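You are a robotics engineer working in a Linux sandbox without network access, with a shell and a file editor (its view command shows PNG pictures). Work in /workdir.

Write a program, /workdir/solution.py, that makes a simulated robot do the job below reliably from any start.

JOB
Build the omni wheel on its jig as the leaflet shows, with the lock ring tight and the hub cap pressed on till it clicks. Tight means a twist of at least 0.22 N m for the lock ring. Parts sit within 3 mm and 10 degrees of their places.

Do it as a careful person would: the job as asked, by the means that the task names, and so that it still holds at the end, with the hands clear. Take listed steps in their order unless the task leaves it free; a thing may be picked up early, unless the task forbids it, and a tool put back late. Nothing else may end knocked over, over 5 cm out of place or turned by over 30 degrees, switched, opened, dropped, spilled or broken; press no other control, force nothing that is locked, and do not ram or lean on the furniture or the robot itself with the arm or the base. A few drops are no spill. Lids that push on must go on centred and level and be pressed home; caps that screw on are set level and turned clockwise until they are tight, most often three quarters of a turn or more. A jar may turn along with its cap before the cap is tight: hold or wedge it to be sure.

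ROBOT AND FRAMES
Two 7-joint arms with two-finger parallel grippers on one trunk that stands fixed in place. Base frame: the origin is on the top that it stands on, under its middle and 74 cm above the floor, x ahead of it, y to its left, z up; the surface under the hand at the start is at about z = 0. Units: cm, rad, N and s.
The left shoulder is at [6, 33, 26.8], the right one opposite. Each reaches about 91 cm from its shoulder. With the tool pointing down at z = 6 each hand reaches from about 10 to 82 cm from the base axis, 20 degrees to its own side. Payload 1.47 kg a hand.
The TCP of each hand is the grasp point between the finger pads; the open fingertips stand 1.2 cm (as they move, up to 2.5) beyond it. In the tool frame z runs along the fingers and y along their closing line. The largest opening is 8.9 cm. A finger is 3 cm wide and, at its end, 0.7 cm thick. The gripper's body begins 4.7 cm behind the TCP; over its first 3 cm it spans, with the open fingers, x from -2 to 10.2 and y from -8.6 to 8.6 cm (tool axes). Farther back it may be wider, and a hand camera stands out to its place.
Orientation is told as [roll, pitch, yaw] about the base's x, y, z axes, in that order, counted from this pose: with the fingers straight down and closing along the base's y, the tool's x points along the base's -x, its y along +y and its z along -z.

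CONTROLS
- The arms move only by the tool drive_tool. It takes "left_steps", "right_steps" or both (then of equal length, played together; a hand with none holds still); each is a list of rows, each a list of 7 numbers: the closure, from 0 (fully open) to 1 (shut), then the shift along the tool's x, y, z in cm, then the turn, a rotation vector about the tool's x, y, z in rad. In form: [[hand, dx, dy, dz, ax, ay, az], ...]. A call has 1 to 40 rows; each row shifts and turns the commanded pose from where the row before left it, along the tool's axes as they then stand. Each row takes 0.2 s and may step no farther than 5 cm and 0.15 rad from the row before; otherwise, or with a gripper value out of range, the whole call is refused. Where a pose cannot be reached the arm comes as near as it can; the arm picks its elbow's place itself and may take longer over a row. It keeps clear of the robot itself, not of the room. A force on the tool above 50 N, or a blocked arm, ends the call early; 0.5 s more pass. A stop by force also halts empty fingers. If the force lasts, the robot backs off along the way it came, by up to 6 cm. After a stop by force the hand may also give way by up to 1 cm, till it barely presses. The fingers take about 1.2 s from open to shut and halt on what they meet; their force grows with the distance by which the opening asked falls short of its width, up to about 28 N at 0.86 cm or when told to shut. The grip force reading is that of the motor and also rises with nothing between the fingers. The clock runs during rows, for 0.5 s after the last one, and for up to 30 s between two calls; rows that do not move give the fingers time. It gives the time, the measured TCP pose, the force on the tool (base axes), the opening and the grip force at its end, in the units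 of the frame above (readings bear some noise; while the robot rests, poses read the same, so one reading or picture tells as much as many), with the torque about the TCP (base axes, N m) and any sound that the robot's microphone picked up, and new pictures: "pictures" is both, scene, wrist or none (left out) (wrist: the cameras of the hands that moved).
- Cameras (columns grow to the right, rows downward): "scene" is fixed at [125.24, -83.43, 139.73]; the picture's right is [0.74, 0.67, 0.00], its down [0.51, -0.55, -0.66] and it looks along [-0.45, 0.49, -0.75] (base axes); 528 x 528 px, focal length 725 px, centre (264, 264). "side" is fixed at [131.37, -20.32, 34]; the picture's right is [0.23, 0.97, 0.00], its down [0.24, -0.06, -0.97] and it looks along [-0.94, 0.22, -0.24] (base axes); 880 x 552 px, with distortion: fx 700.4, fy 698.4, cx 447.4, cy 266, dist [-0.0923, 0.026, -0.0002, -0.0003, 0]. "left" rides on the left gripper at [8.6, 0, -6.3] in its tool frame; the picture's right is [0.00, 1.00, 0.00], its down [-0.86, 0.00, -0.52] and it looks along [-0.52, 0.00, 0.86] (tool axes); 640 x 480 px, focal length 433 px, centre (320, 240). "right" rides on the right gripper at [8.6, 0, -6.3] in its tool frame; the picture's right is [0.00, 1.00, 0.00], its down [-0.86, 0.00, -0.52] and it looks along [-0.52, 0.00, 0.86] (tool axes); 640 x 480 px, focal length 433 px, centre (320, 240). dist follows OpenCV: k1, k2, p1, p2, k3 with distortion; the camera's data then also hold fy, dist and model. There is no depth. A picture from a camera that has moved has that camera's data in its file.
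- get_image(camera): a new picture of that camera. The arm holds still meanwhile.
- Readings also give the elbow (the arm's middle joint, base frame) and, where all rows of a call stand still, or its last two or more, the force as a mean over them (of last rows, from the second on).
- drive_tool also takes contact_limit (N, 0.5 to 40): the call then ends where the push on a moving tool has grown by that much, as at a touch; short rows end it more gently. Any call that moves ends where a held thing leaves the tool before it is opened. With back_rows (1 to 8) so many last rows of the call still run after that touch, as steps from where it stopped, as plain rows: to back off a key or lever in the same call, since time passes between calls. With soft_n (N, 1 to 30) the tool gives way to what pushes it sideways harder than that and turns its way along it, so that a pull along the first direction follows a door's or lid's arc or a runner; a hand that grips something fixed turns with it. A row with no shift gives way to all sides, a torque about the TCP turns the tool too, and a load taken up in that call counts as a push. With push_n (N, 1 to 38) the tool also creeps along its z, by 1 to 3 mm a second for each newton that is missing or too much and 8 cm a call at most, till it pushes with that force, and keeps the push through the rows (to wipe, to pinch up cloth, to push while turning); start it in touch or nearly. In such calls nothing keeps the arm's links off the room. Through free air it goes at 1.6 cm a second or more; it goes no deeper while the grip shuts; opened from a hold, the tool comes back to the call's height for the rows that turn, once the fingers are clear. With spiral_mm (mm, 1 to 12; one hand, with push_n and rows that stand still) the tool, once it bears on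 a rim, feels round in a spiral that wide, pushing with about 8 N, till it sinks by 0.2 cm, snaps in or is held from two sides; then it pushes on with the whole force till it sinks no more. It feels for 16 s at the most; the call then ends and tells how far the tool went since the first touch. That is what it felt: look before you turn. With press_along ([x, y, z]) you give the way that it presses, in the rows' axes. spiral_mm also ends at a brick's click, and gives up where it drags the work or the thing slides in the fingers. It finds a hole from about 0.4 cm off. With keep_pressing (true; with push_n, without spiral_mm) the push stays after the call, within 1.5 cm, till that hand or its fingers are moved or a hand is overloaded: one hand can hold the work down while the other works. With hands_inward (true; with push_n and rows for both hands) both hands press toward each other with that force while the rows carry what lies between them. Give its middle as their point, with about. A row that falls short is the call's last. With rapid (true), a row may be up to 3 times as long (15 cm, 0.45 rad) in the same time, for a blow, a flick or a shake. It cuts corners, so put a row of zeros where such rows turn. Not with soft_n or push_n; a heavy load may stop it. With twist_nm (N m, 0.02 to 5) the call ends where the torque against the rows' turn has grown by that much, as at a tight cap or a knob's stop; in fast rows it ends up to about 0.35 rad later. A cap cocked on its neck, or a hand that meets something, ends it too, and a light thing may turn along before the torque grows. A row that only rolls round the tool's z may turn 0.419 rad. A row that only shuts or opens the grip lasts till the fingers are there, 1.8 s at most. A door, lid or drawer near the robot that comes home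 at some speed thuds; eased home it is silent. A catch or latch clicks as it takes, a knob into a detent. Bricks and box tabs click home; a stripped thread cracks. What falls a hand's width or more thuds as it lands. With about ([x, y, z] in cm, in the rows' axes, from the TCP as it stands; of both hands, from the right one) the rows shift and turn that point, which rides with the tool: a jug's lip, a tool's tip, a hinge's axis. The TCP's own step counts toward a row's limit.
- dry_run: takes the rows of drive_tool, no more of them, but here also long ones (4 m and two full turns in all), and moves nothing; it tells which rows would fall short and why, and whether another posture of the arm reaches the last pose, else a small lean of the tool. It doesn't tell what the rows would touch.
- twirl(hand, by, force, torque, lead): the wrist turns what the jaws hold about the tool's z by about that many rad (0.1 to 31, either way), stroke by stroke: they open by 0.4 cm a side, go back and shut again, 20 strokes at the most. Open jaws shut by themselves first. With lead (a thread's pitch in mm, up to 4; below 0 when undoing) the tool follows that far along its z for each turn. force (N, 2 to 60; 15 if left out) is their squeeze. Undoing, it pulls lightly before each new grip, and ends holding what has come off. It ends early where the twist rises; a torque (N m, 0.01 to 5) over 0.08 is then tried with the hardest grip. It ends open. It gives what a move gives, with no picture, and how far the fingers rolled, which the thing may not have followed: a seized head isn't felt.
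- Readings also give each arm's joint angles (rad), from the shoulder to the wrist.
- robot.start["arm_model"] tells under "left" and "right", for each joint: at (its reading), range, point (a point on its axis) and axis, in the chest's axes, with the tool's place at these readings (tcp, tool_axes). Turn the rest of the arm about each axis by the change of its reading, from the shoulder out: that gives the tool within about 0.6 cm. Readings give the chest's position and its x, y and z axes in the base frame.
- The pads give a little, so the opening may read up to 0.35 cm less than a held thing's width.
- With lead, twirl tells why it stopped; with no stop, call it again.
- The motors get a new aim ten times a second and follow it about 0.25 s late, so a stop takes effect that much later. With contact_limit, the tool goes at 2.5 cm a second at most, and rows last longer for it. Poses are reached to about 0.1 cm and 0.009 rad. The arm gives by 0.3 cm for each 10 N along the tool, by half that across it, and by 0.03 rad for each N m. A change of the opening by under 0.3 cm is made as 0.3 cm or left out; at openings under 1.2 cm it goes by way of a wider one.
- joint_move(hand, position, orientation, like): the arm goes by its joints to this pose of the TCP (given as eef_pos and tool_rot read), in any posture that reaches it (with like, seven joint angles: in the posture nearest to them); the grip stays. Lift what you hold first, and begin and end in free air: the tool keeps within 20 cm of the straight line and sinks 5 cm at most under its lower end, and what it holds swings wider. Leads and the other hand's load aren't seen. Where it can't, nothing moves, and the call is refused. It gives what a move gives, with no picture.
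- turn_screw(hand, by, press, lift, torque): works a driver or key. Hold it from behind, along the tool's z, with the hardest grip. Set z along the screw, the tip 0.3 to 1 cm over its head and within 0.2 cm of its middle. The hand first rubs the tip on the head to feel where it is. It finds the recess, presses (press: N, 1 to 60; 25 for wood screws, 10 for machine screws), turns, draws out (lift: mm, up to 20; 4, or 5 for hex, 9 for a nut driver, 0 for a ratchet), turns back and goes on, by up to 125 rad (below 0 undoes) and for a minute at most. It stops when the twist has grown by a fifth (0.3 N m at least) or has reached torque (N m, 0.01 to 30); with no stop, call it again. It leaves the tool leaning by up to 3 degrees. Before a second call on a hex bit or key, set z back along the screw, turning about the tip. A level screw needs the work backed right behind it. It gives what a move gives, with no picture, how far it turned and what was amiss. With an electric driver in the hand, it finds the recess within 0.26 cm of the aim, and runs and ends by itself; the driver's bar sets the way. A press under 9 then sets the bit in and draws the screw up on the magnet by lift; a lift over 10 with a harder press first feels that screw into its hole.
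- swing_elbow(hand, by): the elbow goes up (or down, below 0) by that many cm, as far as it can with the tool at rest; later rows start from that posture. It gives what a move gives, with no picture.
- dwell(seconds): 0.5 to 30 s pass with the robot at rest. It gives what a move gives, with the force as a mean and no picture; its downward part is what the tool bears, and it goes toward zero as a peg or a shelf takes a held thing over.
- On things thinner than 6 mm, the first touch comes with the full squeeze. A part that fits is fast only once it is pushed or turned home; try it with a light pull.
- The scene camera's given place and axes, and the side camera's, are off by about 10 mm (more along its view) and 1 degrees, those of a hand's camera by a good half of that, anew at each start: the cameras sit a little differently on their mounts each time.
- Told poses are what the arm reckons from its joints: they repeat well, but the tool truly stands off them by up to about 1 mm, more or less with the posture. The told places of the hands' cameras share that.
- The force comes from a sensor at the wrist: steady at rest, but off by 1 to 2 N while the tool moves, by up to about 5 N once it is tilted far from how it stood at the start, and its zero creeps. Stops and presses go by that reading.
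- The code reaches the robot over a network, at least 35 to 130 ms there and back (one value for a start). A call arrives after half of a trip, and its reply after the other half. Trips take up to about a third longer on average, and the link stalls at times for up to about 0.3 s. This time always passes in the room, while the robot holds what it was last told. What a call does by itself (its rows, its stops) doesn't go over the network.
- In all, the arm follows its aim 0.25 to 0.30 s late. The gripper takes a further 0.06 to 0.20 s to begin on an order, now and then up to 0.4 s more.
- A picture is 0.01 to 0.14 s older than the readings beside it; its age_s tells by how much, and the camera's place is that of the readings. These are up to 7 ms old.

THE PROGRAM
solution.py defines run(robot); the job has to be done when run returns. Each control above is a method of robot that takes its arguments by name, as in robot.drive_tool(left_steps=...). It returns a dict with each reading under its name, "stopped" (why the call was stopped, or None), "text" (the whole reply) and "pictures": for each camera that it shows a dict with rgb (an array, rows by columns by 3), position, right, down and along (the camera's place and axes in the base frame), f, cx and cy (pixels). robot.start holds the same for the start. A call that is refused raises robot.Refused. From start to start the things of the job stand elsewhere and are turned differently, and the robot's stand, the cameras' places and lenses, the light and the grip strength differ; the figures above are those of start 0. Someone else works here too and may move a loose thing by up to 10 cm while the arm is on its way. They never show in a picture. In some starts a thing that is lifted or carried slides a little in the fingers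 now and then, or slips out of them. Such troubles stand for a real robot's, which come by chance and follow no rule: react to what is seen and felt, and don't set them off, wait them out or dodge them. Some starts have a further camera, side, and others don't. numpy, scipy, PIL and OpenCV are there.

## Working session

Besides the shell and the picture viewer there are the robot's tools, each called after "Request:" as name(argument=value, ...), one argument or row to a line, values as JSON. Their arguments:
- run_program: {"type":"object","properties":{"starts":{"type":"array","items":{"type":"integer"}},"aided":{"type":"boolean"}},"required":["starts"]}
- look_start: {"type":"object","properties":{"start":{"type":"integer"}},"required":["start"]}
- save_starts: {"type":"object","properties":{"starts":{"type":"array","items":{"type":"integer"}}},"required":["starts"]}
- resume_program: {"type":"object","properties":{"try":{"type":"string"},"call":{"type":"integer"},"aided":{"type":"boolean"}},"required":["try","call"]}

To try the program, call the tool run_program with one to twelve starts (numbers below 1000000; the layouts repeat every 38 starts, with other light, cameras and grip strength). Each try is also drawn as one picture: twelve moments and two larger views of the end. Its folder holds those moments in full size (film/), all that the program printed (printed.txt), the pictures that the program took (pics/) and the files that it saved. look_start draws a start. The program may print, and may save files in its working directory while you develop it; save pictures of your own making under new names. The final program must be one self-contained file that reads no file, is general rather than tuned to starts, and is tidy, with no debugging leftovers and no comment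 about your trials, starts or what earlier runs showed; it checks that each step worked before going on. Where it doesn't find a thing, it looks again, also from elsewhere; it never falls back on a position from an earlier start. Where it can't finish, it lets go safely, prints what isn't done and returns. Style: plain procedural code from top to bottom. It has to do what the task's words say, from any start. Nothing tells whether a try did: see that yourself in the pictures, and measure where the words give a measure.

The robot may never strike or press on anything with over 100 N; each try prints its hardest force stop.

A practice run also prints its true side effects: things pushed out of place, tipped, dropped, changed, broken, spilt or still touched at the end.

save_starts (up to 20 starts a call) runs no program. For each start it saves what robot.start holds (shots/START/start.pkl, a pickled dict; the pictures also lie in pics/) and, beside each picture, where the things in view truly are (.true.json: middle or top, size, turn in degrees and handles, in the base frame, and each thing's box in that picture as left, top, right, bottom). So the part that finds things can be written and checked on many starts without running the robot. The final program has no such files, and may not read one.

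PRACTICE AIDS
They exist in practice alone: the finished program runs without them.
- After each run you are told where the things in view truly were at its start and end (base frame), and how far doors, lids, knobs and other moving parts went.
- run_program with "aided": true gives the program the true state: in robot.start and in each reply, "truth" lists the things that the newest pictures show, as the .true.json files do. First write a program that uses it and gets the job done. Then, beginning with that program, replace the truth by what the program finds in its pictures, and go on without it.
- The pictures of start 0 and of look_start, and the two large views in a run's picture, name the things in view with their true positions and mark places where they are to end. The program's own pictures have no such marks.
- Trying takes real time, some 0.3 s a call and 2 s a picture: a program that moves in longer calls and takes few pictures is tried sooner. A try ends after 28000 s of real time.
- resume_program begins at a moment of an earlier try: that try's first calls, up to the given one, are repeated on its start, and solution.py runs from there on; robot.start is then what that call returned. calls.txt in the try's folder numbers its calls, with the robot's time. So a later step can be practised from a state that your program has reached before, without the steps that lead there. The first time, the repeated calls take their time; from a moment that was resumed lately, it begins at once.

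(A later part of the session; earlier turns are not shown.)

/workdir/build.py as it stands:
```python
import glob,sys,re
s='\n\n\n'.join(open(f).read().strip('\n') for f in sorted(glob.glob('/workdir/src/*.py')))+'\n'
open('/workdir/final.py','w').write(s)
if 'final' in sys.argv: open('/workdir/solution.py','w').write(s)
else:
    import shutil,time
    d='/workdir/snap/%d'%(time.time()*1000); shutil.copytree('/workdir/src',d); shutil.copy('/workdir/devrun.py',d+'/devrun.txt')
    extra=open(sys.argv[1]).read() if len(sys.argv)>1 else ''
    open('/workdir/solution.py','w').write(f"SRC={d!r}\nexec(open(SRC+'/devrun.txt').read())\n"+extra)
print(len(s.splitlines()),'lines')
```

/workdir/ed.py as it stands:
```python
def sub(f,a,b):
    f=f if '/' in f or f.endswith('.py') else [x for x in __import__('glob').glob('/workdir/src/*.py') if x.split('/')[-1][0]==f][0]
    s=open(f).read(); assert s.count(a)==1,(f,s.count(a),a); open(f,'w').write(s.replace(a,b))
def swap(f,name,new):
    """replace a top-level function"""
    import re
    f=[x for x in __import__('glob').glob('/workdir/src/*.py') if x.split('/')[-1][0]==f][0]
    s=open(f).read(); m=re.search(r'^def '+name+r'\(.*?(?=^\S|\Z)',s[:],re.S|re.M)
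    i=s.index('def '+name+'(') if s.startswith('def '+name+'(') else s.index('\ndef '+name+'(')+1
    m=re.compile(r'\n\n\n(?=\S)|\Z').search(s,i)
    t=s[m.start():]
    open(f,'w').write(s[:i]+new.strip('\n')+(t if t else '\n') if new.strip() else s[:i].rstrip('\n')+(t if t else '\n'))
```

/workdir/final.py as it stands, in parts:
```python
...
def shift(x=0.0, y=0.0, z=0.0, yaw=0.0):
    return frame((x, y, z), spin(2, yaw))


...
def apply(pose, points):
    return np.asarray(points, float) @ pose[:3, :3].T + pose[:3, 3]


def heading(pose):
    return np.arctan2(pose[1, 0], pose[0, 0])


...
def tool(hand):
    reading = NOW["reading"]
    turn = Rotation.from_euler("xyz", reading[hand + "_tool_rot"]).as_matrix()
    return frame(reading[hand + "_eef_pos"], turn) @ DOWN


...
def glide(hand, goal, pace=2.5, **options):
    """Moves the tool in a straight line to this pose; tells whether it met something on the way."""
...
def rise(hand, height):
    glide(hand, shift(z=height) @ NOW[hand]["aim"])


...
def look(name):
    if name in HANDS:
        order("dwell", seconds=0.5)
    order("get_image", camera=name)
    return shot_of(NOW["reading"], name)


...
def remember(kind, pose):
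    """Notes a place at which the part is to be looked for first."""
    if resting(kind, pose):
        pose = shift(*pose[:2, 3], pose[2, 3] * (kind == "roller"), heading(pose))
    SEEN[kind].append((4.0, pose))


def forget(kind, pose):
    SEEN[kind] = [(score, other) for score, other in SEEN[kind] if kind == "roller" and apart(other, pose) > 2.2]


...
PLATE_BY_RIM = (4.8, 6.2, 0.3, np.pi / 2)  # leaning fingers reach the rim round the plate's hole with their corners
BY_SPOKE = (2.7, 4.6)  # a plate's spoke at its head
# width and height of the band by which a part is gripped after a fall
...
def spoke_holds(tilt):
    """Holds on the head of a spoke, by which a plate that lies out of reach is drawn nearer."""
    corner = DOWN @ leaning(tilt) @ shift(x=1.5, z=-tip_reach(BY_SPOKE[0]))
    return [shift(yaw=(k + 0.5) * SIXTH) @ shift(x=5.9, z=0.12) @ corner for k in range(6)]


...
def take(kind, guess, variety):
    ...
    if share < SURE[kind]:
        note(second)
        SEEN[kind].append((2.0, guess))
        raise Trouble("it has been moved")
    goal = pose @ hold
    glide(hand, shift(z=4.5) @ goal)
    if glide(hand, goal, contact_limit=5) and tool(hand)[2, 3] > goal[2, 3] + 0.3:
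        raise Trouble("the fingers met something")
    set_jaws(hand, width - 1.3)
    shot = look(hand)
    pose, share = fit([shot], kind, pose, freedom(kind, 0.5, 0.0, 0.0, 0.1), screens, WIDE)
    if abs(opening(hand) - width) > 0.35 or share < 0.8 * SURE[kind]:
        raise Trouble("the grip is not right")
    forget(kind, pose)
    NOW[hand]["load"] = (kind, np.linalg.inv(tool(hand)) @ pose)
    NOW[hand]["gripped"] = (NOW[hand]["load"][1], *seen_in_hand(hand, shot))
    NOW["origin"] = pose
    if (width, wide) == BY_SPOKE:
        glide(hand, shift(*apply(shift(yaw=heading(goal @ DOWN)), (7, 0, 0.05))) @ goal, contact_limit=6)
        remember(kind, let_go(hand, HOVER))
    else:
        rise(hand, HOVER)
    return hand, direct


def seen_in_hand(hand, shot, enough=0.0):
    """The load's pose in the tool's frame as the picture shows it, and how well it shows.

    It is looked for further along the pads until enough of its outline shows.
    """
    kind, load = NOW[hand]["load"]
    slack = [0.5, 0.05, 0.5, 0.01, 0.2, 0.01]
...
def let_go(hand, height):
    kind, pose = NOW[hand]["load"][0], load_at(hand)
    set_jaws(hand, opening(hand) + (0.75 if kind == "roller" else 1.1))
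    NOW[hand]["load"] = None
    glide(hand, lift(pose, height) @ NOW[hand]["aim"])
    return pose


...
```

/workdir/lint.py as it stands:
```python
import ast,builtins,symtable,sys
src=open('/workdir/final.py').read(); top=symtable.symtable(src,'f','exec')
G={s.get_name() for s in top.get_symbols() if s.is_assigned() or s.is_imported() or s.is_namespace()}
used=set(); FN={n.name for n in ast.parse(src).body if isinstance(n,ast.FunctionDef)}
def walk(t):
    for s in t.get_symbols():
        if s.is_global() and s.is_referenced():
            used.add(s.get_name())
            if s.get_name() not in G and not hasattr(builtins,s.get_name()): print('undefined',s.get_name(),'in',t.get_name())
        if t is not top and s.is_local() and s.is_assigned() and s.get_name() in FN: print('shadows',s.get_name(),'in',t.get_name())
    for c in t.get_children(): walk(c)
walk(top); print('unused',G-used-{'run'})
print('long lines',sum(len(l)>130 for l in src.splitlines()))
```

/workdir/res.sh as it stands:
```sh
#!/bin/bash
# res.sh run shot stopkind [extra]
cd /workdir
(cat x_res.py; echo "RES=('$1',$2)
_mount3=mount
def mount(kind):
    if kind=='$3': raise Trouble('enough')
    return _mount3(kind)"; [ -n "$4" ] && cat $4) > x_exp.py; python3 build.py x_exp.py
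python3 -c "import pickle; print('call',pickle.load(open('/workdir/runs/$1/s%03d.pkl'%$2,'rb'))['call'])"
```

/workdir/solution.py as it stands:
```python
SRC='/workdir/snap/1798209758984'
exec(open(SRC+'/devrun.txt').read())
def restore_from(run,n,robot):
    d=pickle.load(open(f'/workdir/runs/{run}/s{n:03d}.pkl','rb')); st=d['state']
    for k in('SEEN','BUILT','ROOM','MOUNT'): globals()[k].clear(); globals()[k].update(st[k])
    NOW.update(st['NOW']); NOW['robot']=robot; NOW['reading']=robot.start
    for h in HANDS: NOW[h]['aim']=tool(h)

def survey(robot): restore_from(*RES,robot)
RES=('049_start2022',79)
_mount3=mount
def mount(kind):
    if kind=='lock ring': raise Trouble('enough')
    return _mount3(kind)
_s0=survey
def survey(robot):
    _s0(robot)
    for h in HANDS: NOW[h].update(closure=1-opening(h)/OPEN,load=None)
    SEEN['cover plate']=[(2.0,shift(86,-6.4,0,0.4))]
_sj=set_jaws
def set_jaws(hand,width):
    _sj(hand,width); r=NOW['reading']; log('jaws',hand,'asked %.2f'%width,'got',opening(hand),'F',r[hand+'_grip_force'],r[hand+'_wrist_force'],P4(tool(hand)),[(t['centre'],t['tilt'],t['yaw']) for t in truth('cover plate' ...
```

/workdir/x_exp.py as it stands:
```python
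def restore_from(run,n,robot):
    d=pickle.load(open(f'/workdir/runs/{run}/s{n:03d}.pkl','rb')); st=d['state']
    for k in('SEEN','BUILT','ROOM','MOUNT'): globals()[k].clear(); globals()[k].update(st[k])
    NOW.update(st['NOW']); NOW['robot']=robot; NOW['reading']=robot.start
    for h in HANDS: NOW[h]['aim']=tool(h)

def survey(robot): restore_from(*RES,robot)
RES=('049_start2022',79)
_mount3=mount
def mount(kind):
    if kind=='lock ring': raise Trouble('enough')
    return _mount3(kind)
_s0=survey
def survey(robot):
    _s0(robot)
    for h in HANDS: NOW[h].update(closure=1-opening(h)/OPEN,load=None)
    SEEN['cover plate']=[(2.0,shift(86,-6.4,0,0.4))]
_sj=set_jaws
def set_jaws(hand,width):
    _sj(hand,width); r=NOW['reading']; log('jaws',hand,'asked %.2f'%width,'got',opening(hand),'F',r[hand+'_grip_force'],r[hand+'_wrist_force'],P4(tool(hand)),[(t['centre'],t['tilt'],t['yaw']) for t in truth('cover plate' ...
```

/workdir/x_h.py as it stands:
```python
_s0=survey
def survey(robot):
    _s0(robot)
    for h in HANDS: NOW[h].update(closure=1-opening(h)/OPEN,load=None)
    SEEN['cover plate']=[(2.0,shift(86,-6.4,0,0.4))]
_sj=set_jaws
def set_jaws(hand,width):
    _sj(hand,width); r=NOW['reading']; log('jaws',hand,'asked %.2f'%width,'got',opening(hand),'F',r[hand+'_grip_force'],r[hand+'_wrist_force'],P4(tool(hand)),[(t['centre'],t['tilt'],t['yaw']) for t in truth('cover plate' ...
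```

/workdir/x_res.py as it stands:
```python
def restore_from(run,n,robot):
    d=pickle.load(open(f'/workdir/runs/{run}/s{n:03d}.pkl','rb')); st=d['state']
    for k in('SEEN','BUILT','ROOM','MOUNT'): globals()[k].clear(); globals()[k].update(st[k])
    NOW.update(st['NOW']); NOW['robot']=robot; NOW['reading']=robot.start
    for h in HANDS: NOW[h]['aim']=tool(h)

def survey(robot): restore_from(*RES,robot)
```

Request:
resume_program(
  try="048_start2022",
  call=327,
  aided=true,
)

```text
start 2022: the program ran to its end; ended at 786 s after 204 calls; force stops 0; side effects: none; picture: runs/054_start2022/film.png
truly, at the start (base frame, cm): wheel hub middle [73.9, 3.5, 2.8], turned 101.0 degrees; grooved plate middle [53.8, 15.7, 0.5], turned 68.0 degrees; cover plate middle [86.2, -6.5, 0.7], turned -156.0 degrees; roller middle [28.9, -5.5, 2.4], turned 128.0 degrees; roller middle [22.5, -10.4, 2.4], turned -52.0 degrees; roller middle [32.0, -9.4, 2.4], turned 128.0 degrees; roller middle [25.6, -14.3, 2.4], turned -52.0 degrees; roller middle [35.0, -13.4, 2.4], turned 128.0 degrees; roller middle [28.8, -18.3, 2.4], turned 128.0 degrees; lock ring middle [27.5, 15.6, 0.6], turned -124.0 degrees; hub cap middle [71.7, -6.3, 0.8], turned -167.0 degrees; roller board middle [28.8, -11.9, 0.7], turned -142.0 degrees; wheel leaflet middle [55.6, -35.8, 13.3], turned -180.0 degrees
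truly, at the end (base frame, cm): wheel hub middle [60.0, -6.5, 5.3], turned 120.0 degrees; grooved plate middle [60.0, -6.5, 4.2], turned 60.0 degrees; cover plate middle [60.1, -6.5, 5.3], turned 120.0 degrees; roller middle [62.7, -11.0, 4.3], turned 120.0 degrees; roller middle [57.5, -11.1, 4.3], turned 60.0 degrees; roller middle [65.2, -6.6, 4.3], turned 0.0 degrees; roller middle [57.4, -2.0, 4.3], turned -59.0 degrees; roller middle [62.6, -2.1, 4.3], turned 61.0 degrees; roller middle [54.9, -6.6, 4.3], turned -180.0 degrees; lock ring middle [27.5, 15.6, 0.6], turned -124.0 degrees; hub cap middle [71.7, -6.3, 0.8], turned -167.0 degrees; wheel leaflet middle [55.6, -35.8, 13.3], turned -180.0 degrees; roller board middle [28.9, -12.0, 0.7], turned -142.0 degrees
[89] cover plate: it is not to be seen there
[98] cover plate: it is not to be seen there
[115] cover plate: the grip is not right
[202] Stopped: enough.
[203] Not put on: lock ring, hub cap.
```

```bash
cd /workdir; grep -v "  fit " runs/054_start2022/log.txt | cut -c1-220 | head -50
```

```text
[2 t=488 r=351] jaws right asked 8.88 got 8.89 F 0.0 [0.0, 0.3, -0.1] (52.48 1.48 28.21 y133.4 t0.3) [([90.2, -10.2, 0.7], 0, -156.0)]
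[10 t=498 r=363] hunt roller 0.93 mid [ 62.56 -10.92   4.32] tilt 54 truth [([62.6, -11.1, 4.3], 90)]
[10 t=498 r=364] hunt roller 0.94 mid [ 62.66 -10.93   4.13] tilt 57 truth [([62.6, -11.1, 4.3], 90)]
[10 t=498 r=364] polish roller [1, 2, 3] 0.89 mid [ 62.66 -11.     4.26] tilt 40 truth [([62.6, -11.1, 4.3], 90)]
[10 t=498 r=365] polish roller [1, 2, 3] 0.89 mid [ 62.65 -11.     4.26] tilt 26 truth [([62.6, -11.1, 4.3], 90)]
[19 t=514 r=378] hunt roller 0.98 mid [ 62.55 -11.01   4.3 ] tilt 54 truth [([62.6, -11.1, 4.3], 90)]
[19 t=514 r=379] hunt roller 0.98 mid [ 62.6  -10.99   4.22] tilt 27 truth [([62.6, -11.1, 4.3], 90)]
[19 t=514 r=380] polish roller [4, 5, 6] 0.83 mid [ 62.61 -11.01   4.28] tilt 51 truth [([62.6, -11.1, 4.3], 90)]
[19 t=514 r=380] polish roller [4, 5, 6] 0.83 mid [ 62.61 -11.01   4.28] tilt 26 truth [([62.6, -11.1, 4.3], 90)]
[19 t=514 r=380] examine roller mid [ 62.61 -11.01   4.28] tilt 1 truth [([62.6, -11.1, 4.3], 90)]
[19 t=514 r=382] plan_grip roller (62.61 -11.01 4.28 y28.8 t1.0) left lean 0.90 direct True q [ 0.92  0.99 -0.05  1.2  -1.01  1.05  1.98]
[20 t=523 r=386] jaws left asked 4.00 got 4.06 F 0.1 [-0.5, -0.2, 0.3] (49.72 62.85 22.57 y-57.4 t0.2) [([90.2, -10.2, 0.7], 0, -156.0)]
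[27 t=541 r=398] jaws left asked 1.37 got 2.69 F 28.0 [-0.2, 0.0, 0.8] (61.92 -11.41 6.60 y28.9 t50.5) [([90.2, -10.2, 0.7], 0, -156.0)]
[32 t=553 r=411]     drive_tool {'contact_limit': 3} (45.05 -5.16 3.66 y59.8 t51.4) F [-0.3, -0.1, 1.2] T [-0.06, 0.02, -0.04] stopped in row 10 (left hand): touch
[33 t=554 r=412] jaws left asked 3.44 got 3.47 F 0.0 [-0.4, -0.4, 0.7] (45.05 -5.16 3.66 y59.8 t51.4) [([90.2, -10.2, 0.7], 0, -156.0)]
[34 t=555 r=412] let_go (45.45 -4.42 1.35 y59.9 t0.2) up 1.00 tool (45.03 -5.16 3.76 y59.8 t51.4)
[37 t=560 r=416] jaws left asked 8.88 got 8.89 F 0.1 [-0.5, -0.1, 0.3] (61.28 -5.13 16.12 y49.4 t0.2) [([90.2, -10.2, 0.7], 0, -156.0)]
[45 t=570 r=425] judge ('roller', 0) True [-0.1   0.04 -0.02 -0.    0.01 -0.  ]
[45 t=570 r=425] judge ('roller', 1) True [-0.05  0.01 -0.04 -0.   -0.01  0.  ]
[45 t=570 r=425] judge ('roller', 2) True [ 0.01 -0.02 -0.04  0.   -0.01  0.  ]
[45 t=570 r=425] judge ('roller', 3) True [ 0.01  0.03 -0.09 -0.   -0.02  0.  ]
[45 t=570 r=425] judge ('roller', 4) True [ 0.07 -0.06 -0.05 -0.    0.01 -0.  ]
[45 t=570 r=425] judge ('roller', 5) False None
[45 t=570 r=426] plan_grip roller (45.45 -4.42 1.35 y59.9 t0.0) left lean -0.10 direct True q [ 0.82  0.53 -0.03  1.91 -0.12  0.74 -1.22]
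[46 t=572 r=427] jaws left asked 4.00 got 3.98 F 0.0 [-0.2, 0.1, 0.3] (58.41 -6.53 16.15 y-179.9 t0.2) [([90.2, -10.2, 0.7], 0, -156.0)]
[49 t=576 r=431] fit_round roller [10] (45.43 -4.41 1.28 y60.2 t0.0) 0.93 mid [45.43 -4.41  1.28] tilt 0 truth [([45.3, -4.4, 1.3], 90)] [150.0]
[49 t=576 r=431] plan_grip roller (45.43 -4.41 1.28 y60.2 t0.0) left lean -0.10 direct True q [ 0.82  0.53 -0.03  1.91 -0.12  0.74 -1.21]
[53 t=580 r=434] fit_round roller [10, 11] (45.43 -4.43 1.30 y60.3 t0.0) 0.95 mid [45.43 -4.43  1.3 ] tilt 0 truth [([45.3, -4.4, 1.3], 90)] [150.0]
[56 t=585 r=437] jaws left asked 1.37 got 2.65 F 27.6 [-0.4, 0.0, 0.6] (45.48 -4.36 3.68 y-119.6 t5.6) [([90.2, -10.2, 0.7], 0, -156.0)]
[58 t=586 r=438] seen_in_hand 0.99 ()
[63 t=591 r=447] seen_in_hand 0.80 (0.790909090909091,)
[63 t=591 r=447] check_load [ 0.    0.04  0.05  0.    0.   -0.  ] w 2.65
[66 t=596 r=452] seen_in_hand 0.86 (0.790909090909091,)
[66 t=596 r=452] check_load [ 0.    0.04  0.1   0.    0.   -0.  ] w 2.65
[68 t=598 r=455] bring (62.64 -11.10 5.00 y29.8 t0.0) part (62.62 -11.13 5.01 y29.9 t0.2) q [ 0.69  1.09  0.01  0.83 -0.11  1.19 -1.9 ]
[69 t=600 r=456] jaws left asked 3.40 got 3.35 F 0.1 [-0.5, 0.1, 0.3] (62.69 -11.01 7.27 y-150.4 t5.8) [([90.2, -10.2, 0.7], 0, -156.0)]
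[70 t=601 r=457] let_go (62.62 -11.13 5.01 y29.9 t0.2) up 1.00 tool (62.72 -11.00 13.32 y-150.3 t5.8)
[72 t=604 r=460] jaws left asked 8.88 got 8.89 F 0.1 [-0.8, 0.0, -0.3] (58.68 -7.60 16.16 y-144.2 t0.1) [([90.2, -10.2, 0.7], 0, -156.0)]
[80 t=614 r=468] judge ('roller', 0) True [-0.08  0.03 -0.05 -0.    0.01 -0.  ]
[80 t=614 r=468] judge ('roller', 1) True [-0.05  0.01 -0.05  0.   -0.02  0.01]
[80 t=614 r=468] judge ('roller', 2) True [ 0.02 -0.02 -0.06  0.    0.02  0.  ]
[80 t=614 r=468] judge ('roller', 3) True [ 0.03  0.04 -0.07  0.   -0.01  0.01]
[80 t=614 r=468] judge ('roller', 4) True [ 0.08 -0.07 -0.08  0.    0.03 -0.01]
[80 t=614 r=468] judge ('roller', 5) True [ 0.08 -0.04 -0.05  0.   -0.02  0.01]
[80 t=614 r=468] mount =========== roller done
[89 t=625 r=481] hunt cover plate 0.00 mid [ 52.38 -31.57   9.44] tilt 40 truth [([90.2, -10.2, 0.7], 0)]
[89 t=625 r=481] !! cover plate: it is not to be seen there
[98 t=638 r=496] hunt cover plate 0.01 mid [ 39.95 -21.79   8.58] tilt 47 truth [([90.2, -10.2, 0.7], 0)]
[98 t=638 r=496] !! cover plate: it is not to be seen there
[98 t=638 r=496] plan_grip cover plate (89.70 -10.00 0.00 y22.9 t0.0) right lean 0.60 direct False q [ 0.37  1.21 -0.07  0.92 -0.43  0.5   0.81]
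```

```bash
cd /workdir; sed -n '/98 t=638 r=496\] plan_grip/,$p' runs/054_start2022/log.txt | grep -v "hunt\|judge" | cut -c1-200 | head -48
```

```text
[98 t=638 r=496] plan_grip cover plate (89.70 -10.00 0.00 y22.9 t0.0) right lean 0.60 direct False q [ 0.37  1.21 -0.07  0.92 -0.43  0.5   0.81]
[99 t=645 r=500] jaws right asked 4.60 got 4.56 F 0.1 [-0.2, 0.3, 0.1] (18.99 -27.54 62.73 y114.6 t0.1) [([90.2, -10.2, 0.7], 0, -156.0)]
[106 t=654 r=508]   fit fit_round cover plate [24] (90.18 -10.18 0.00 y24.3 t0.0) 0.97   err -0.02 0.02 0.00 yaw 0 
[106 t=654 r=508] fit_round cover plate [24] (90.18 -10.18 0.00 y24.3 t0.0) 0.97 mid [ 90.18 -10.18   0.7 ] tilt 0 truth [([90.2, -10.2, 0.7], 0)] [-156.0]
[106 t=654 r=509] plan_grip cover plate (90.18 -10.18 0.00 y24.3 t0.0) right lean 0.60 direct False q [ 0.34  1.23 -0.04  0.9  -0.43  0.5   0.77]
[110 t=659 r=513]   fit fit_round cover plate [24, 25] (90.18 -10.15 0.02 y24.3 t0.0) 0.94   err -0.02 0.05 0.02 yaw 0 
[110 t=659 r=513] fit_round cover plate [24, 25] (90.18 -10.15 0.02 y24.3 t0.0) 0.94 mid [ 90.18 -10.15   0.72] tilt 0 truth [([90.2, -10.2, 0.7], 0)] [-156.0]
[110 t=659 r=513]   fit take cover plate [25] (90.19 -10.14 0.00 y24.4 t0.0) 0.95   err -0.01 0.06 0.00 yaw 0 
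[113 t=664 r=516] jaws right asked 1.40 got 1.36 F 0.0 [0.0, -0.1, 2.3] (84.23 -9.52 3.24 y-5.9 t34.6) [([89.7, -10.2, 0.7], 0, -157.0)]
[115 t=665 r=518]   fit take cover plate [26] (89.66 -10.15 0.00 y23.0 t0.0) 0.84   err -0.04 0.05 0.00 yaw 0 
[115 t=665 r=518] !! cover plate: the grip is not right
[116 t=666 r=519] jaws right asked 2.36 got 2.38 F 0.1 [-1.5, 0.3, 3.0] (84.16 -9.45 3.22 y-5.8 t34.7) [([89.6, -10.6, 0.7], 0, -157.0)]
[119 t=672 r=523] jaws right asked 8.88 got 8.89 F 0.1 [-0.7, -0.1, -0.3] (84.55 -12.38 29.87 y20.6 t34.2) [([89.5, -10.6, 0.7], 0, -156.0)]
[124 t=678 r=531] polish cover plate [27, 28] 0.98 mid [ 89.53 -10.61   0.61] tilt 0 truth [([89.5, -10.6, 0.7], 0)]
[131 t=688 r=542] polish cover plate [29, 30] 0.94 mid [ 89.46 -10.62   0.59] tilt 0 truth [([89.5, -10.6, 0.7], 0)]
[131 t=688 r=542] examine cover plate mid [ 89.46 -10.62   0.73] tilt 0 truth [([89.5, -10.6, 0.7], 0)]
[140 t=702 r=553]   fit remeasure grooved plate [31, 32, 33] (60.02 -6.57 3.70 y-0.4 t0.0) 0.30   err 0.02 -0.07 0.00 yaw -0 
[140 t=702 r=553]   fit remeasure grooved plate [31, 32, 33] (60.01 -6.57 3.70 y-0.4 t0.0) 0.30   err 0.01 -0.07 0.00 yaw -0 
[140 t=702 r=553]   fit remeasure grooved plate [31, 32, 33] (60.02 -6.57 3.70 y-0.4 t0.0) 0.31   err 0.02 -0.07 0.00 yaw -0 
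[140 t=702 r=553]   fit remeasure grooved plate [31, 32, 33] (60.02 -6.54 3.70 y5.8 t0.0) 0.19   err 0.02 -0.04 0.00 yaw 6 
[140 t=702 r=553]   fit remeasure grooved plate [31, 32, 33] (60.02 -6.55 3.70 y-6.0 t0.0) 0.19   err 0.02 -0.05 0.00 yaw -6 
[140 t=702 r=554] plan_grip cover plate (89.47 -10.62 0.00 y143.6 t0.0) right lean -0.75 direct False q [ 0.28  1.45 -0.06  0.59  0.4   0.38  2.71]
[141 t=704 r=556] jaws right asked 6.00 got 6.01 F 0.1 [-0.2, 0.1, 0.1] (59.66 -8.19 16.15 y-105.2 t0.2) [([89.5, -10.6, 0.7], 0, -156.0)]
[144 t=707 r=559]   fit fit_round cover plate [34] (89.28 -10.73 0.00 y23.8 t0.0) 0.93   err -0.22 -0.13 0.00 yaw -0 
[144 t=707 r=559] fit_round cover plate [34] (89.28 -10.73 0.00 y23.8 t0.0) 0.93 mid [ 89.28 -10.73   0.7 ] tilt 0 truth [([89.5, -10.6, 0.7], 0)] [-156.0]
[144 t=707 r=559] plan_grip cover plate (89.28 -10.73 0.00 y23.8 t0.0) right lean -0.75 direct False q [ 0.27  1.42 -0.03  0.65  0.37  0.35  2.7 ]
[148 t=711 r=562]   fit fit_round cover plate [34, 35] (89.33 -10.69 -0.09 y23.8 t0.0) 0.96   err -0.17 -0.09 -0.09 yaw -0 
[148 t=711 r=562] fit_round cover plate [34, 35] (89.33 -10.69 -0.09 y23.8 t0.0) 0.96 mid [ 89.33 -10.69   0.61] tilt 0 truth [([89.5, -10.6, 0.7], 0)] [-156.0]
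[148 t=711 r=563]   fit take cover plate [35] (89.20 -10.74 0.00 y23.8 t0.0) 0.77   err -0.30 -0.14 0.00 yaw -0 
[151 t=716 r=566] jaws right asked 2.98 got 4.29 F 27.6 [-0.3, -0.1, 0.3] (88.72 -10.99 3.28 y-156.3 t43.1) [([89.5, -10.6, 0.7], 0, -156.0)]
[153 t=717 r=568]   fit take cover plate [36] (89.10 -10.72 0.00 y24.3 t0.0) 0.63   err -0.40 -0.12 0.00 yaw 0 
[153 t=717 r=568] seen_in_hand 0.97 ()
[156 t=723 r=575] refused right [ 0.71  0.66 -0.14  1.04  0.03  1.44  1.42] [ 1.08  0.8  -0.08  1.28 -0.59  1.48 -0.9 ] [ 0.43 -0.45 -0.01  1.1  -0.01  2.49  1.61]
[164 t=736 r=585]     drive_tool {'contact_limit': 3} (47.91 8.43 3.30 y119.9 t43.0) F [-0.2, 0.1, 0.3] T [-0.01, -0.11, 0.06] stopped in row 10 (right hand): touch
[165 t=737 r=586] jaws right asked 5.39 got 5.38 F 0.1 [-0.4, 0.0, -0.4] (47.91 8.43 3.29 y119.9 t43.0) [([48.4, 7.7, 0.7], 0, 120.0)]
[166 t=738 r=587] let_go (48.22 8.09 0.02 y-59.6 t0.1) up 1.00 tool (47.91 8.44 3.40 y119.9 t43.0)
[167 t=739 r=588] plan_grip cover plate (48.22 8.09 0.00 y-59.6 t0.0) right lean 0.00 direct True q [ 0.77  0.65 -0.    1.72  0.    0.77 -0.28]
[170 t=743 r=590] jaws right asked 6.00 got 6.01 F 0.0 [0.2, -0.1, 0.3] (48.25 8.10 11.88 y60.4 t0.2) [([48.4, 7.7, 0.7], 0, 120.0)]
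[172 t=744 r=592]   fit fit_round cover plate [37] (48.38 7.74 0.00 y59.8 t0.0) 0.98   err -0.02 0.04 0.00 yaw -0 
[172 t=744 r=592] fit_round cover plate [37] (48.38 7.74 0.00 y59.8 t0.0) 0.98 mid [48.38  7.74  0.7 ] tilt 0 truth [([48.4, 7.7, 0.7], 0)] [120.0]
[172 t=744 r=592] plan_grip cover plate (48.38 7.74 0.00 y59.8 t0.0) right lean 0.00 direct True q [ 0.77  0.65 -0.    1.73  0.    0.76 -2.37]
[176 t=751 r=596]   fit fit_round cover plate [37, 38] (48.35 7.70 -0.09 y59.8 t0.0) 0.87   err -0.05 -0.00 -0.09 yaw -0 
[176 t=751 r=596] fit_round cover plate [37, 38] (48.35 7.70 -0.09 y59.8 t0.0) 0.87 mid [48.35  7.7   0.61] tilt 0 truth [([48.4, 7.7, 0.7], 0)] [120.0]
[176 t=751 r=596]   fit take cover plate [38] (48.29 7.69 0.00 y59.8 t0.0) 0.92   err -0.11 -0.01 0.00 yaw -0 
[179 t=756 r=599] jaws right asked 2.98 got 4.29 F 27.6 [-0.2, 0.0, 0.5] (48.31 7.70 2.92 y179.7 t0.1) [([48.4, 7.7, 0.7], 0, 120.0)]
[181 t=757 r=601]   fit take cover plate [39] (48.28 7.65 0.00 y59.7 t0.0) 0.87   err -0.12 -0.05 0.00 yaw -0 
[181 t=757 r=601] seen_in_hand 0.89 ()
[185 t=761 r=605] seen_in_hand 0.71 (0.709433962264151,)
```

```bash
cd /workdir; cat > e48.py <<'E'
from ed import *
sub('g','''    if (width, wide) == BY_SPOKE:
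        glide(hand, shift(*apply(shift(yaw=heading(goal @ DOWN)), (7, 0, 0.05))) @ goal, contact_limit=6)
        remember(kind, let_go(hand, HOVER))
    else:
        rise(hand, HOVER)
    return hand, direct''','''    rise(hand, HOVER)
    return hand, direct


def draw_nearer(hand, kind, pose):
    """Drags a plate along the table by the head of a spoke, behind which the fingers have closed."""
    forget(kind, pose)
    NOW[hand]["load"] = (kind, np.linalg.inv(tool(hand)) @ pose)
    glide(hand, shift(*apply(shift(yaw=heading(tool(hand) @ DOWN)), (7, 0, 0))) @ tool(hand), contact_limit=6)
    remember(kind, let_go(hand, HOVER))''')
sub('g','''    set_jaws(hand, width - 1.3)
    shot = look(hand)
''','''    set_jaws(hand, width - 1.3)
    if (width, wide) == BY_SPOKE:
        draw_nearer(hand, kind, pose)
        return hand, False
    shot = look(hand)
''')
sub('g','shift(x=5.9, z=0.12)','shift(x=5.5, z=0.12)')
sub('g','"""Holds on the head of a spoke, by','"""Holds behind the head of a spoke, by')
sub('g',"# a plate's spoke at its head","# the fingers close behind the head of a plate's spoke")
E
PYTHONPATH=. python3 e48.py; python3 - <<'E'
s=open('/workdir/x_h.py').read()
s=s.replace("    SEEN['cover plate']=","    BUILT['roller',5]=('roller',bay(5))\n    SEEN['cover plate']=")
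open('/workdir/x_h.py','w').write(s)
E
./res.sh 049_start2022 79 "lock ring" x_h.py
```

```text
1892 lines
call 352
```

Request:
resume_program(
  try="048_start2022",
  call=327,
  aided=true,
)

```text
start 2022: the program ran to its end; ended at 622 s after 96 calls; force stops 0; side effects: none; picture: runs/055_start2022/film.png
truly, at the start (base frame, cm): wheel hub middle [73.9, 3.5, 2.8], turned 101.0 degrees; grooved plate middle [53.8, 15.7, 0.5], turned 68.0 degrees; cover plate middle [86.2, -6.5, 0.7], turned -156.0 degrees; roller middle [28.9, -5.5, 2.4], turned 128.0 degrees; roller middle [22.5, -10.4, 2.4], turned -52.0 degrees; roller middle [32.0, -9.4, 2.4], turned 128.0 degrees; roller middle [25.6, -14.3, 2.4], turned -52.0 degrees; roller middle [35.0, -13.4, 2.4], turned 128.0 degrees; roller middle [28.8, -18.3, 2.4], turned 128.0 degrees; lock ring middle [27.5, 15.6, 0.6], turned -124.0 degrees; hub cap middle [71.7, -6.3, 0.8], turned -167.0 degrees; roller board middle [28.8, -11.9, 0.7], turned -142.0 degrees; wheel leaflet middle [55.6, -35.8, 13.3], turned -180.0 degrees
truly, at the end (base frame, cm): wheel hub middle [60.0, -6.5, 5.3], turned 120.0 degrees; grooved plate middle [60.0, -6.6, 4.2], turned 60.0 degrees; cover plate middle [60.0, -6.6, 5.3], turned 0.0 degrees; roller middle [62.6, -11.1, 4.3], turned 119.0 degrees; roller middle [57.5, -11.2, 4.3], turned 60.0 degrees; roller middle [65.2, -6.6, 4.3], turned 0.0 degrees; roller middle [57.4, -2.1, 4.3], turned -60.0 degrees; roller middle [62.7, -2.1, 4.3], turned 60.0 degrees; roller middle [54.9, -6.6, 4.3], turned 180.0 degrees; lock ring middle [27.5, 15.6, 0.6], turned -124.0 degrees; hub cap middle [71.7, -6.3, 0.8], turned -167.0 degrees;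 wheel leaflet middle [55.6, -35.8, 13.3], turned -180.0 degrees; roller board middle [28.9, -12.0, 0.7], turned -142.0 degrees
[31] cover plate: it slipped out of the fingers
[82] cover plate: it slipped out of the fingers
[95] Stopped: enough.
[96] Not put on: lock ring, hub cap.
```

```bash
cd /workdir; grep -v "  fit \|hunt\|judge" runs/055_start2022/log.txt | cut -c1-200 | head -30
```

```text
[0 t=484 r=1] plan_grip cover plate (86.00 -6.40 0.00 y22.9 t0.0) right lean 0.60 direct False q [ 0.32  1.36 -0.    0.67  0.1   0.51 -0.16]
[1 t=486 r=2] jaws right asked 6.00 got 6.01 F 0.2 [-0.7, 0.0, -0.4] (85.86 -6.61 13.02 y23.7 t34.5) [([90.2, -10.2, 0.7], 0, -156.0)]
[4 t=488 r=4] fit_round cover plate [1] (90.19 -10.22 0.00 y24.2 t0.0) 0.99 mid [ 90.19 -10.22   0.7 ] tilt 0 truth [([90.2, -10.2, 0.7], 0)] [-156.0]
[4 t=488 r=5] plan_grip cover plate (90.19 -10.22 0.00 y24.2 t0.0) right lean 0.60 direct False q [ 0.36  1.25 -0.08  0.86 -0.36  0.51  0.72]
[5 t=491 r=7] jaws right asked 4.60 got 4.6 F 0.2 [-0.6, 0.2, -0.4] (85.72 -6.49 12.31 y22.6 t34.5) [([90.2, -10.2, 0.7], 0, -156.0)]
[9 t=494 r=10] fit_round cover plate [1, 2] (90.18 -10.16 0.06 y24.3 t0.0) 0.92 mid [ 90.18 -10.16   0.76] tilt 0 truth [([90.2, -10.2, 0.7], 0)] [-156.0]
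[12 t=500 r=15] jaws right asked 1.40 got 1.36 F 0.0 [-0.2, 0.5, 2.3] (84.60 -9.53 3.23 y-5.6 t34.7) [([89.9, -10.2, 0.7], 0, -157.0)]
[14 t=504 r=20] jaws right asked 2.50 got 2.5 F 0.0 [-0.5, 0.2, -0.5] (77.64 -8.86 3.25 y-5.5 t34.7) [([83.0, -9.5, 0.7], 0, -157.0)]
[15 t=506 r=21] let_go (83.23 -9.46 0.03 y24.4 t0.0) up 1.00 tool (77.59 -8.84 12.19 y-5.5 t34.6)
[15 t=506 r=21] plan_grip cover plate (83.23 -9.46 0.00 y24.4 t0.0) right lean 0.40 direct False q [ 0.3   1.31 -0.04  0.66  0.12  0.78 -0.2 ]
[17 t=510 r=25] jaws right asked 6.00 got 6.01 F 0.0 [-0.6, 0.4, -0.1] (83.25 -9.45 12.31 y24.5 t23.0) [([83.0, -9.5, 0.7], 0, -157.0)]
[19 t=511 r=27] fit_round cover plate [3] (82.99 -9.51 0.00 y23.1 t0.0) 0.96 mid [82.99 -9.51  0.7 ] tilt 0 truth [([83.0, -9.5, 0.7], 0)] [-157.0]
[19 t=511 r=27] plan_grip cover plate (82.99 -9.51 0.00 y23.1 t0.0) right lean 0.40 direct False q [ 0.28  1.28  0.01  0.72  0.06  0.75 -0.15]
[23 t=515 r=30] fit_round cover plate [3, 4] (82.97 -9.49 0.03 y23.0 t0.0) 0.95 mid [82.97 -9.49  0.73] tilt 0 truth [([83.0, -9.5, 0.7], 0)] [-157.0]
[26 t=520 r=33] jaws right asked 2.98 got 4.29 F 27.9 [-0.4, 0.2, -0.2] (82.98 -9.49 3.26 y23.2 t23.0) [([83.0, -9.5, 0.7], 0, -157.0)]
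[28 t=521 r=35] seen_in_hand 0.84 ()
[31 t=528 r=42]     joint_move {} (47.28 9.65 12.48 y177.6 t22.3) F [0.1, 0.7, 0.3] T [-0.11, 0.0, 0.02] stopped (right hand): the held thing left the tool
[31 t=528 r=42] !! cover plate: it slipped out of the fingers
[34 t=534 r=46] jaws right asked 8.88 got 8.89 F 0.0 [-0.3, 0.6, 0.0] (37.78 15.13 28.25 y149.8 t0.1) [([47.2, 11.0, 0.7], 0, -1.0)]
[42 t=543 r=58] polish cover plate [6, 7, 8] 0.98 mid [47.29 11.    0.62] tilt 0 truth [([47.2, 11.0, 0.7], 0)]
[51 t=559 r=74] polish cover plate [9, 10, 11] 0.96 mid [47.26 11.    0.62] tilt 0 truth [([47.2, 11.0, 0.7], 0)]
[51 t=559 r=74] examine cover plate mid [47.26 11.    0.71] tilt 0 truth [([47.2, 11.0, 0.7], 0)]
[60 t=574 r=85] plan_grip cover plate (47.26 11.00 0.00 y119.3 t0.0) right lean -0.00 direct True q [ 0.82  0.69 -0.    1.65  0.    0.8   1.88]
[61 t=576 r=86] jaws right asked 6.00 got 6.01 F 0.1 [-0.4, 0.4, -0.1] (61.26 -7.76 16.17 y-48.0 t0.2) [([47.2, 11.0, 0.7], 0, -1.0)]
[64 t=579 r=89] fit_round cover plate [15] (47.28 10.99 0.00 y59.3 t0.0) 0.87 mid [47.28 10.99  0.7 ] tilt 0 truth [([47.2, 11.0, 0.7], 0)] [-1.0]
[64 t=579 r=89] plan_grip cover plate (47.28 10.99 0.00 y59.3 t0.0) right lean 0.00 direct True q [ 0.82  0.69 -0.    1.65  0.    0.8  -0.22]
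[68 t=586 r=94] fit_round cover plate [15, 16] (47.24 11.02 -0.03 y59.3 t0.0) 0.83 mid [47.24 11.02  0.67] tilt 0 truth [([47.2, 11.0, 0.7], 0)] [-1.0]
[71 t=591 r=97] jaws right asked 2.98 got 4.29 F 27.7 [-0.1, 0.3, 0.2] (47.20 11.04 2.90 y59.1 t0.3) [([47.2, 11.0, 0.7], 0, -1.0)]
[73 t=592 r=98] seen_in_hand 0.87 ()
[77 t=596 r=103] seen_in_hand 0.70 (0.6963730569948187,)
```

```bash
cd /workdir; python3 wrapl.py -v; python3 build.py; python3 lint.py
```

```text
1892 lines
unused set()
long lines 0
```

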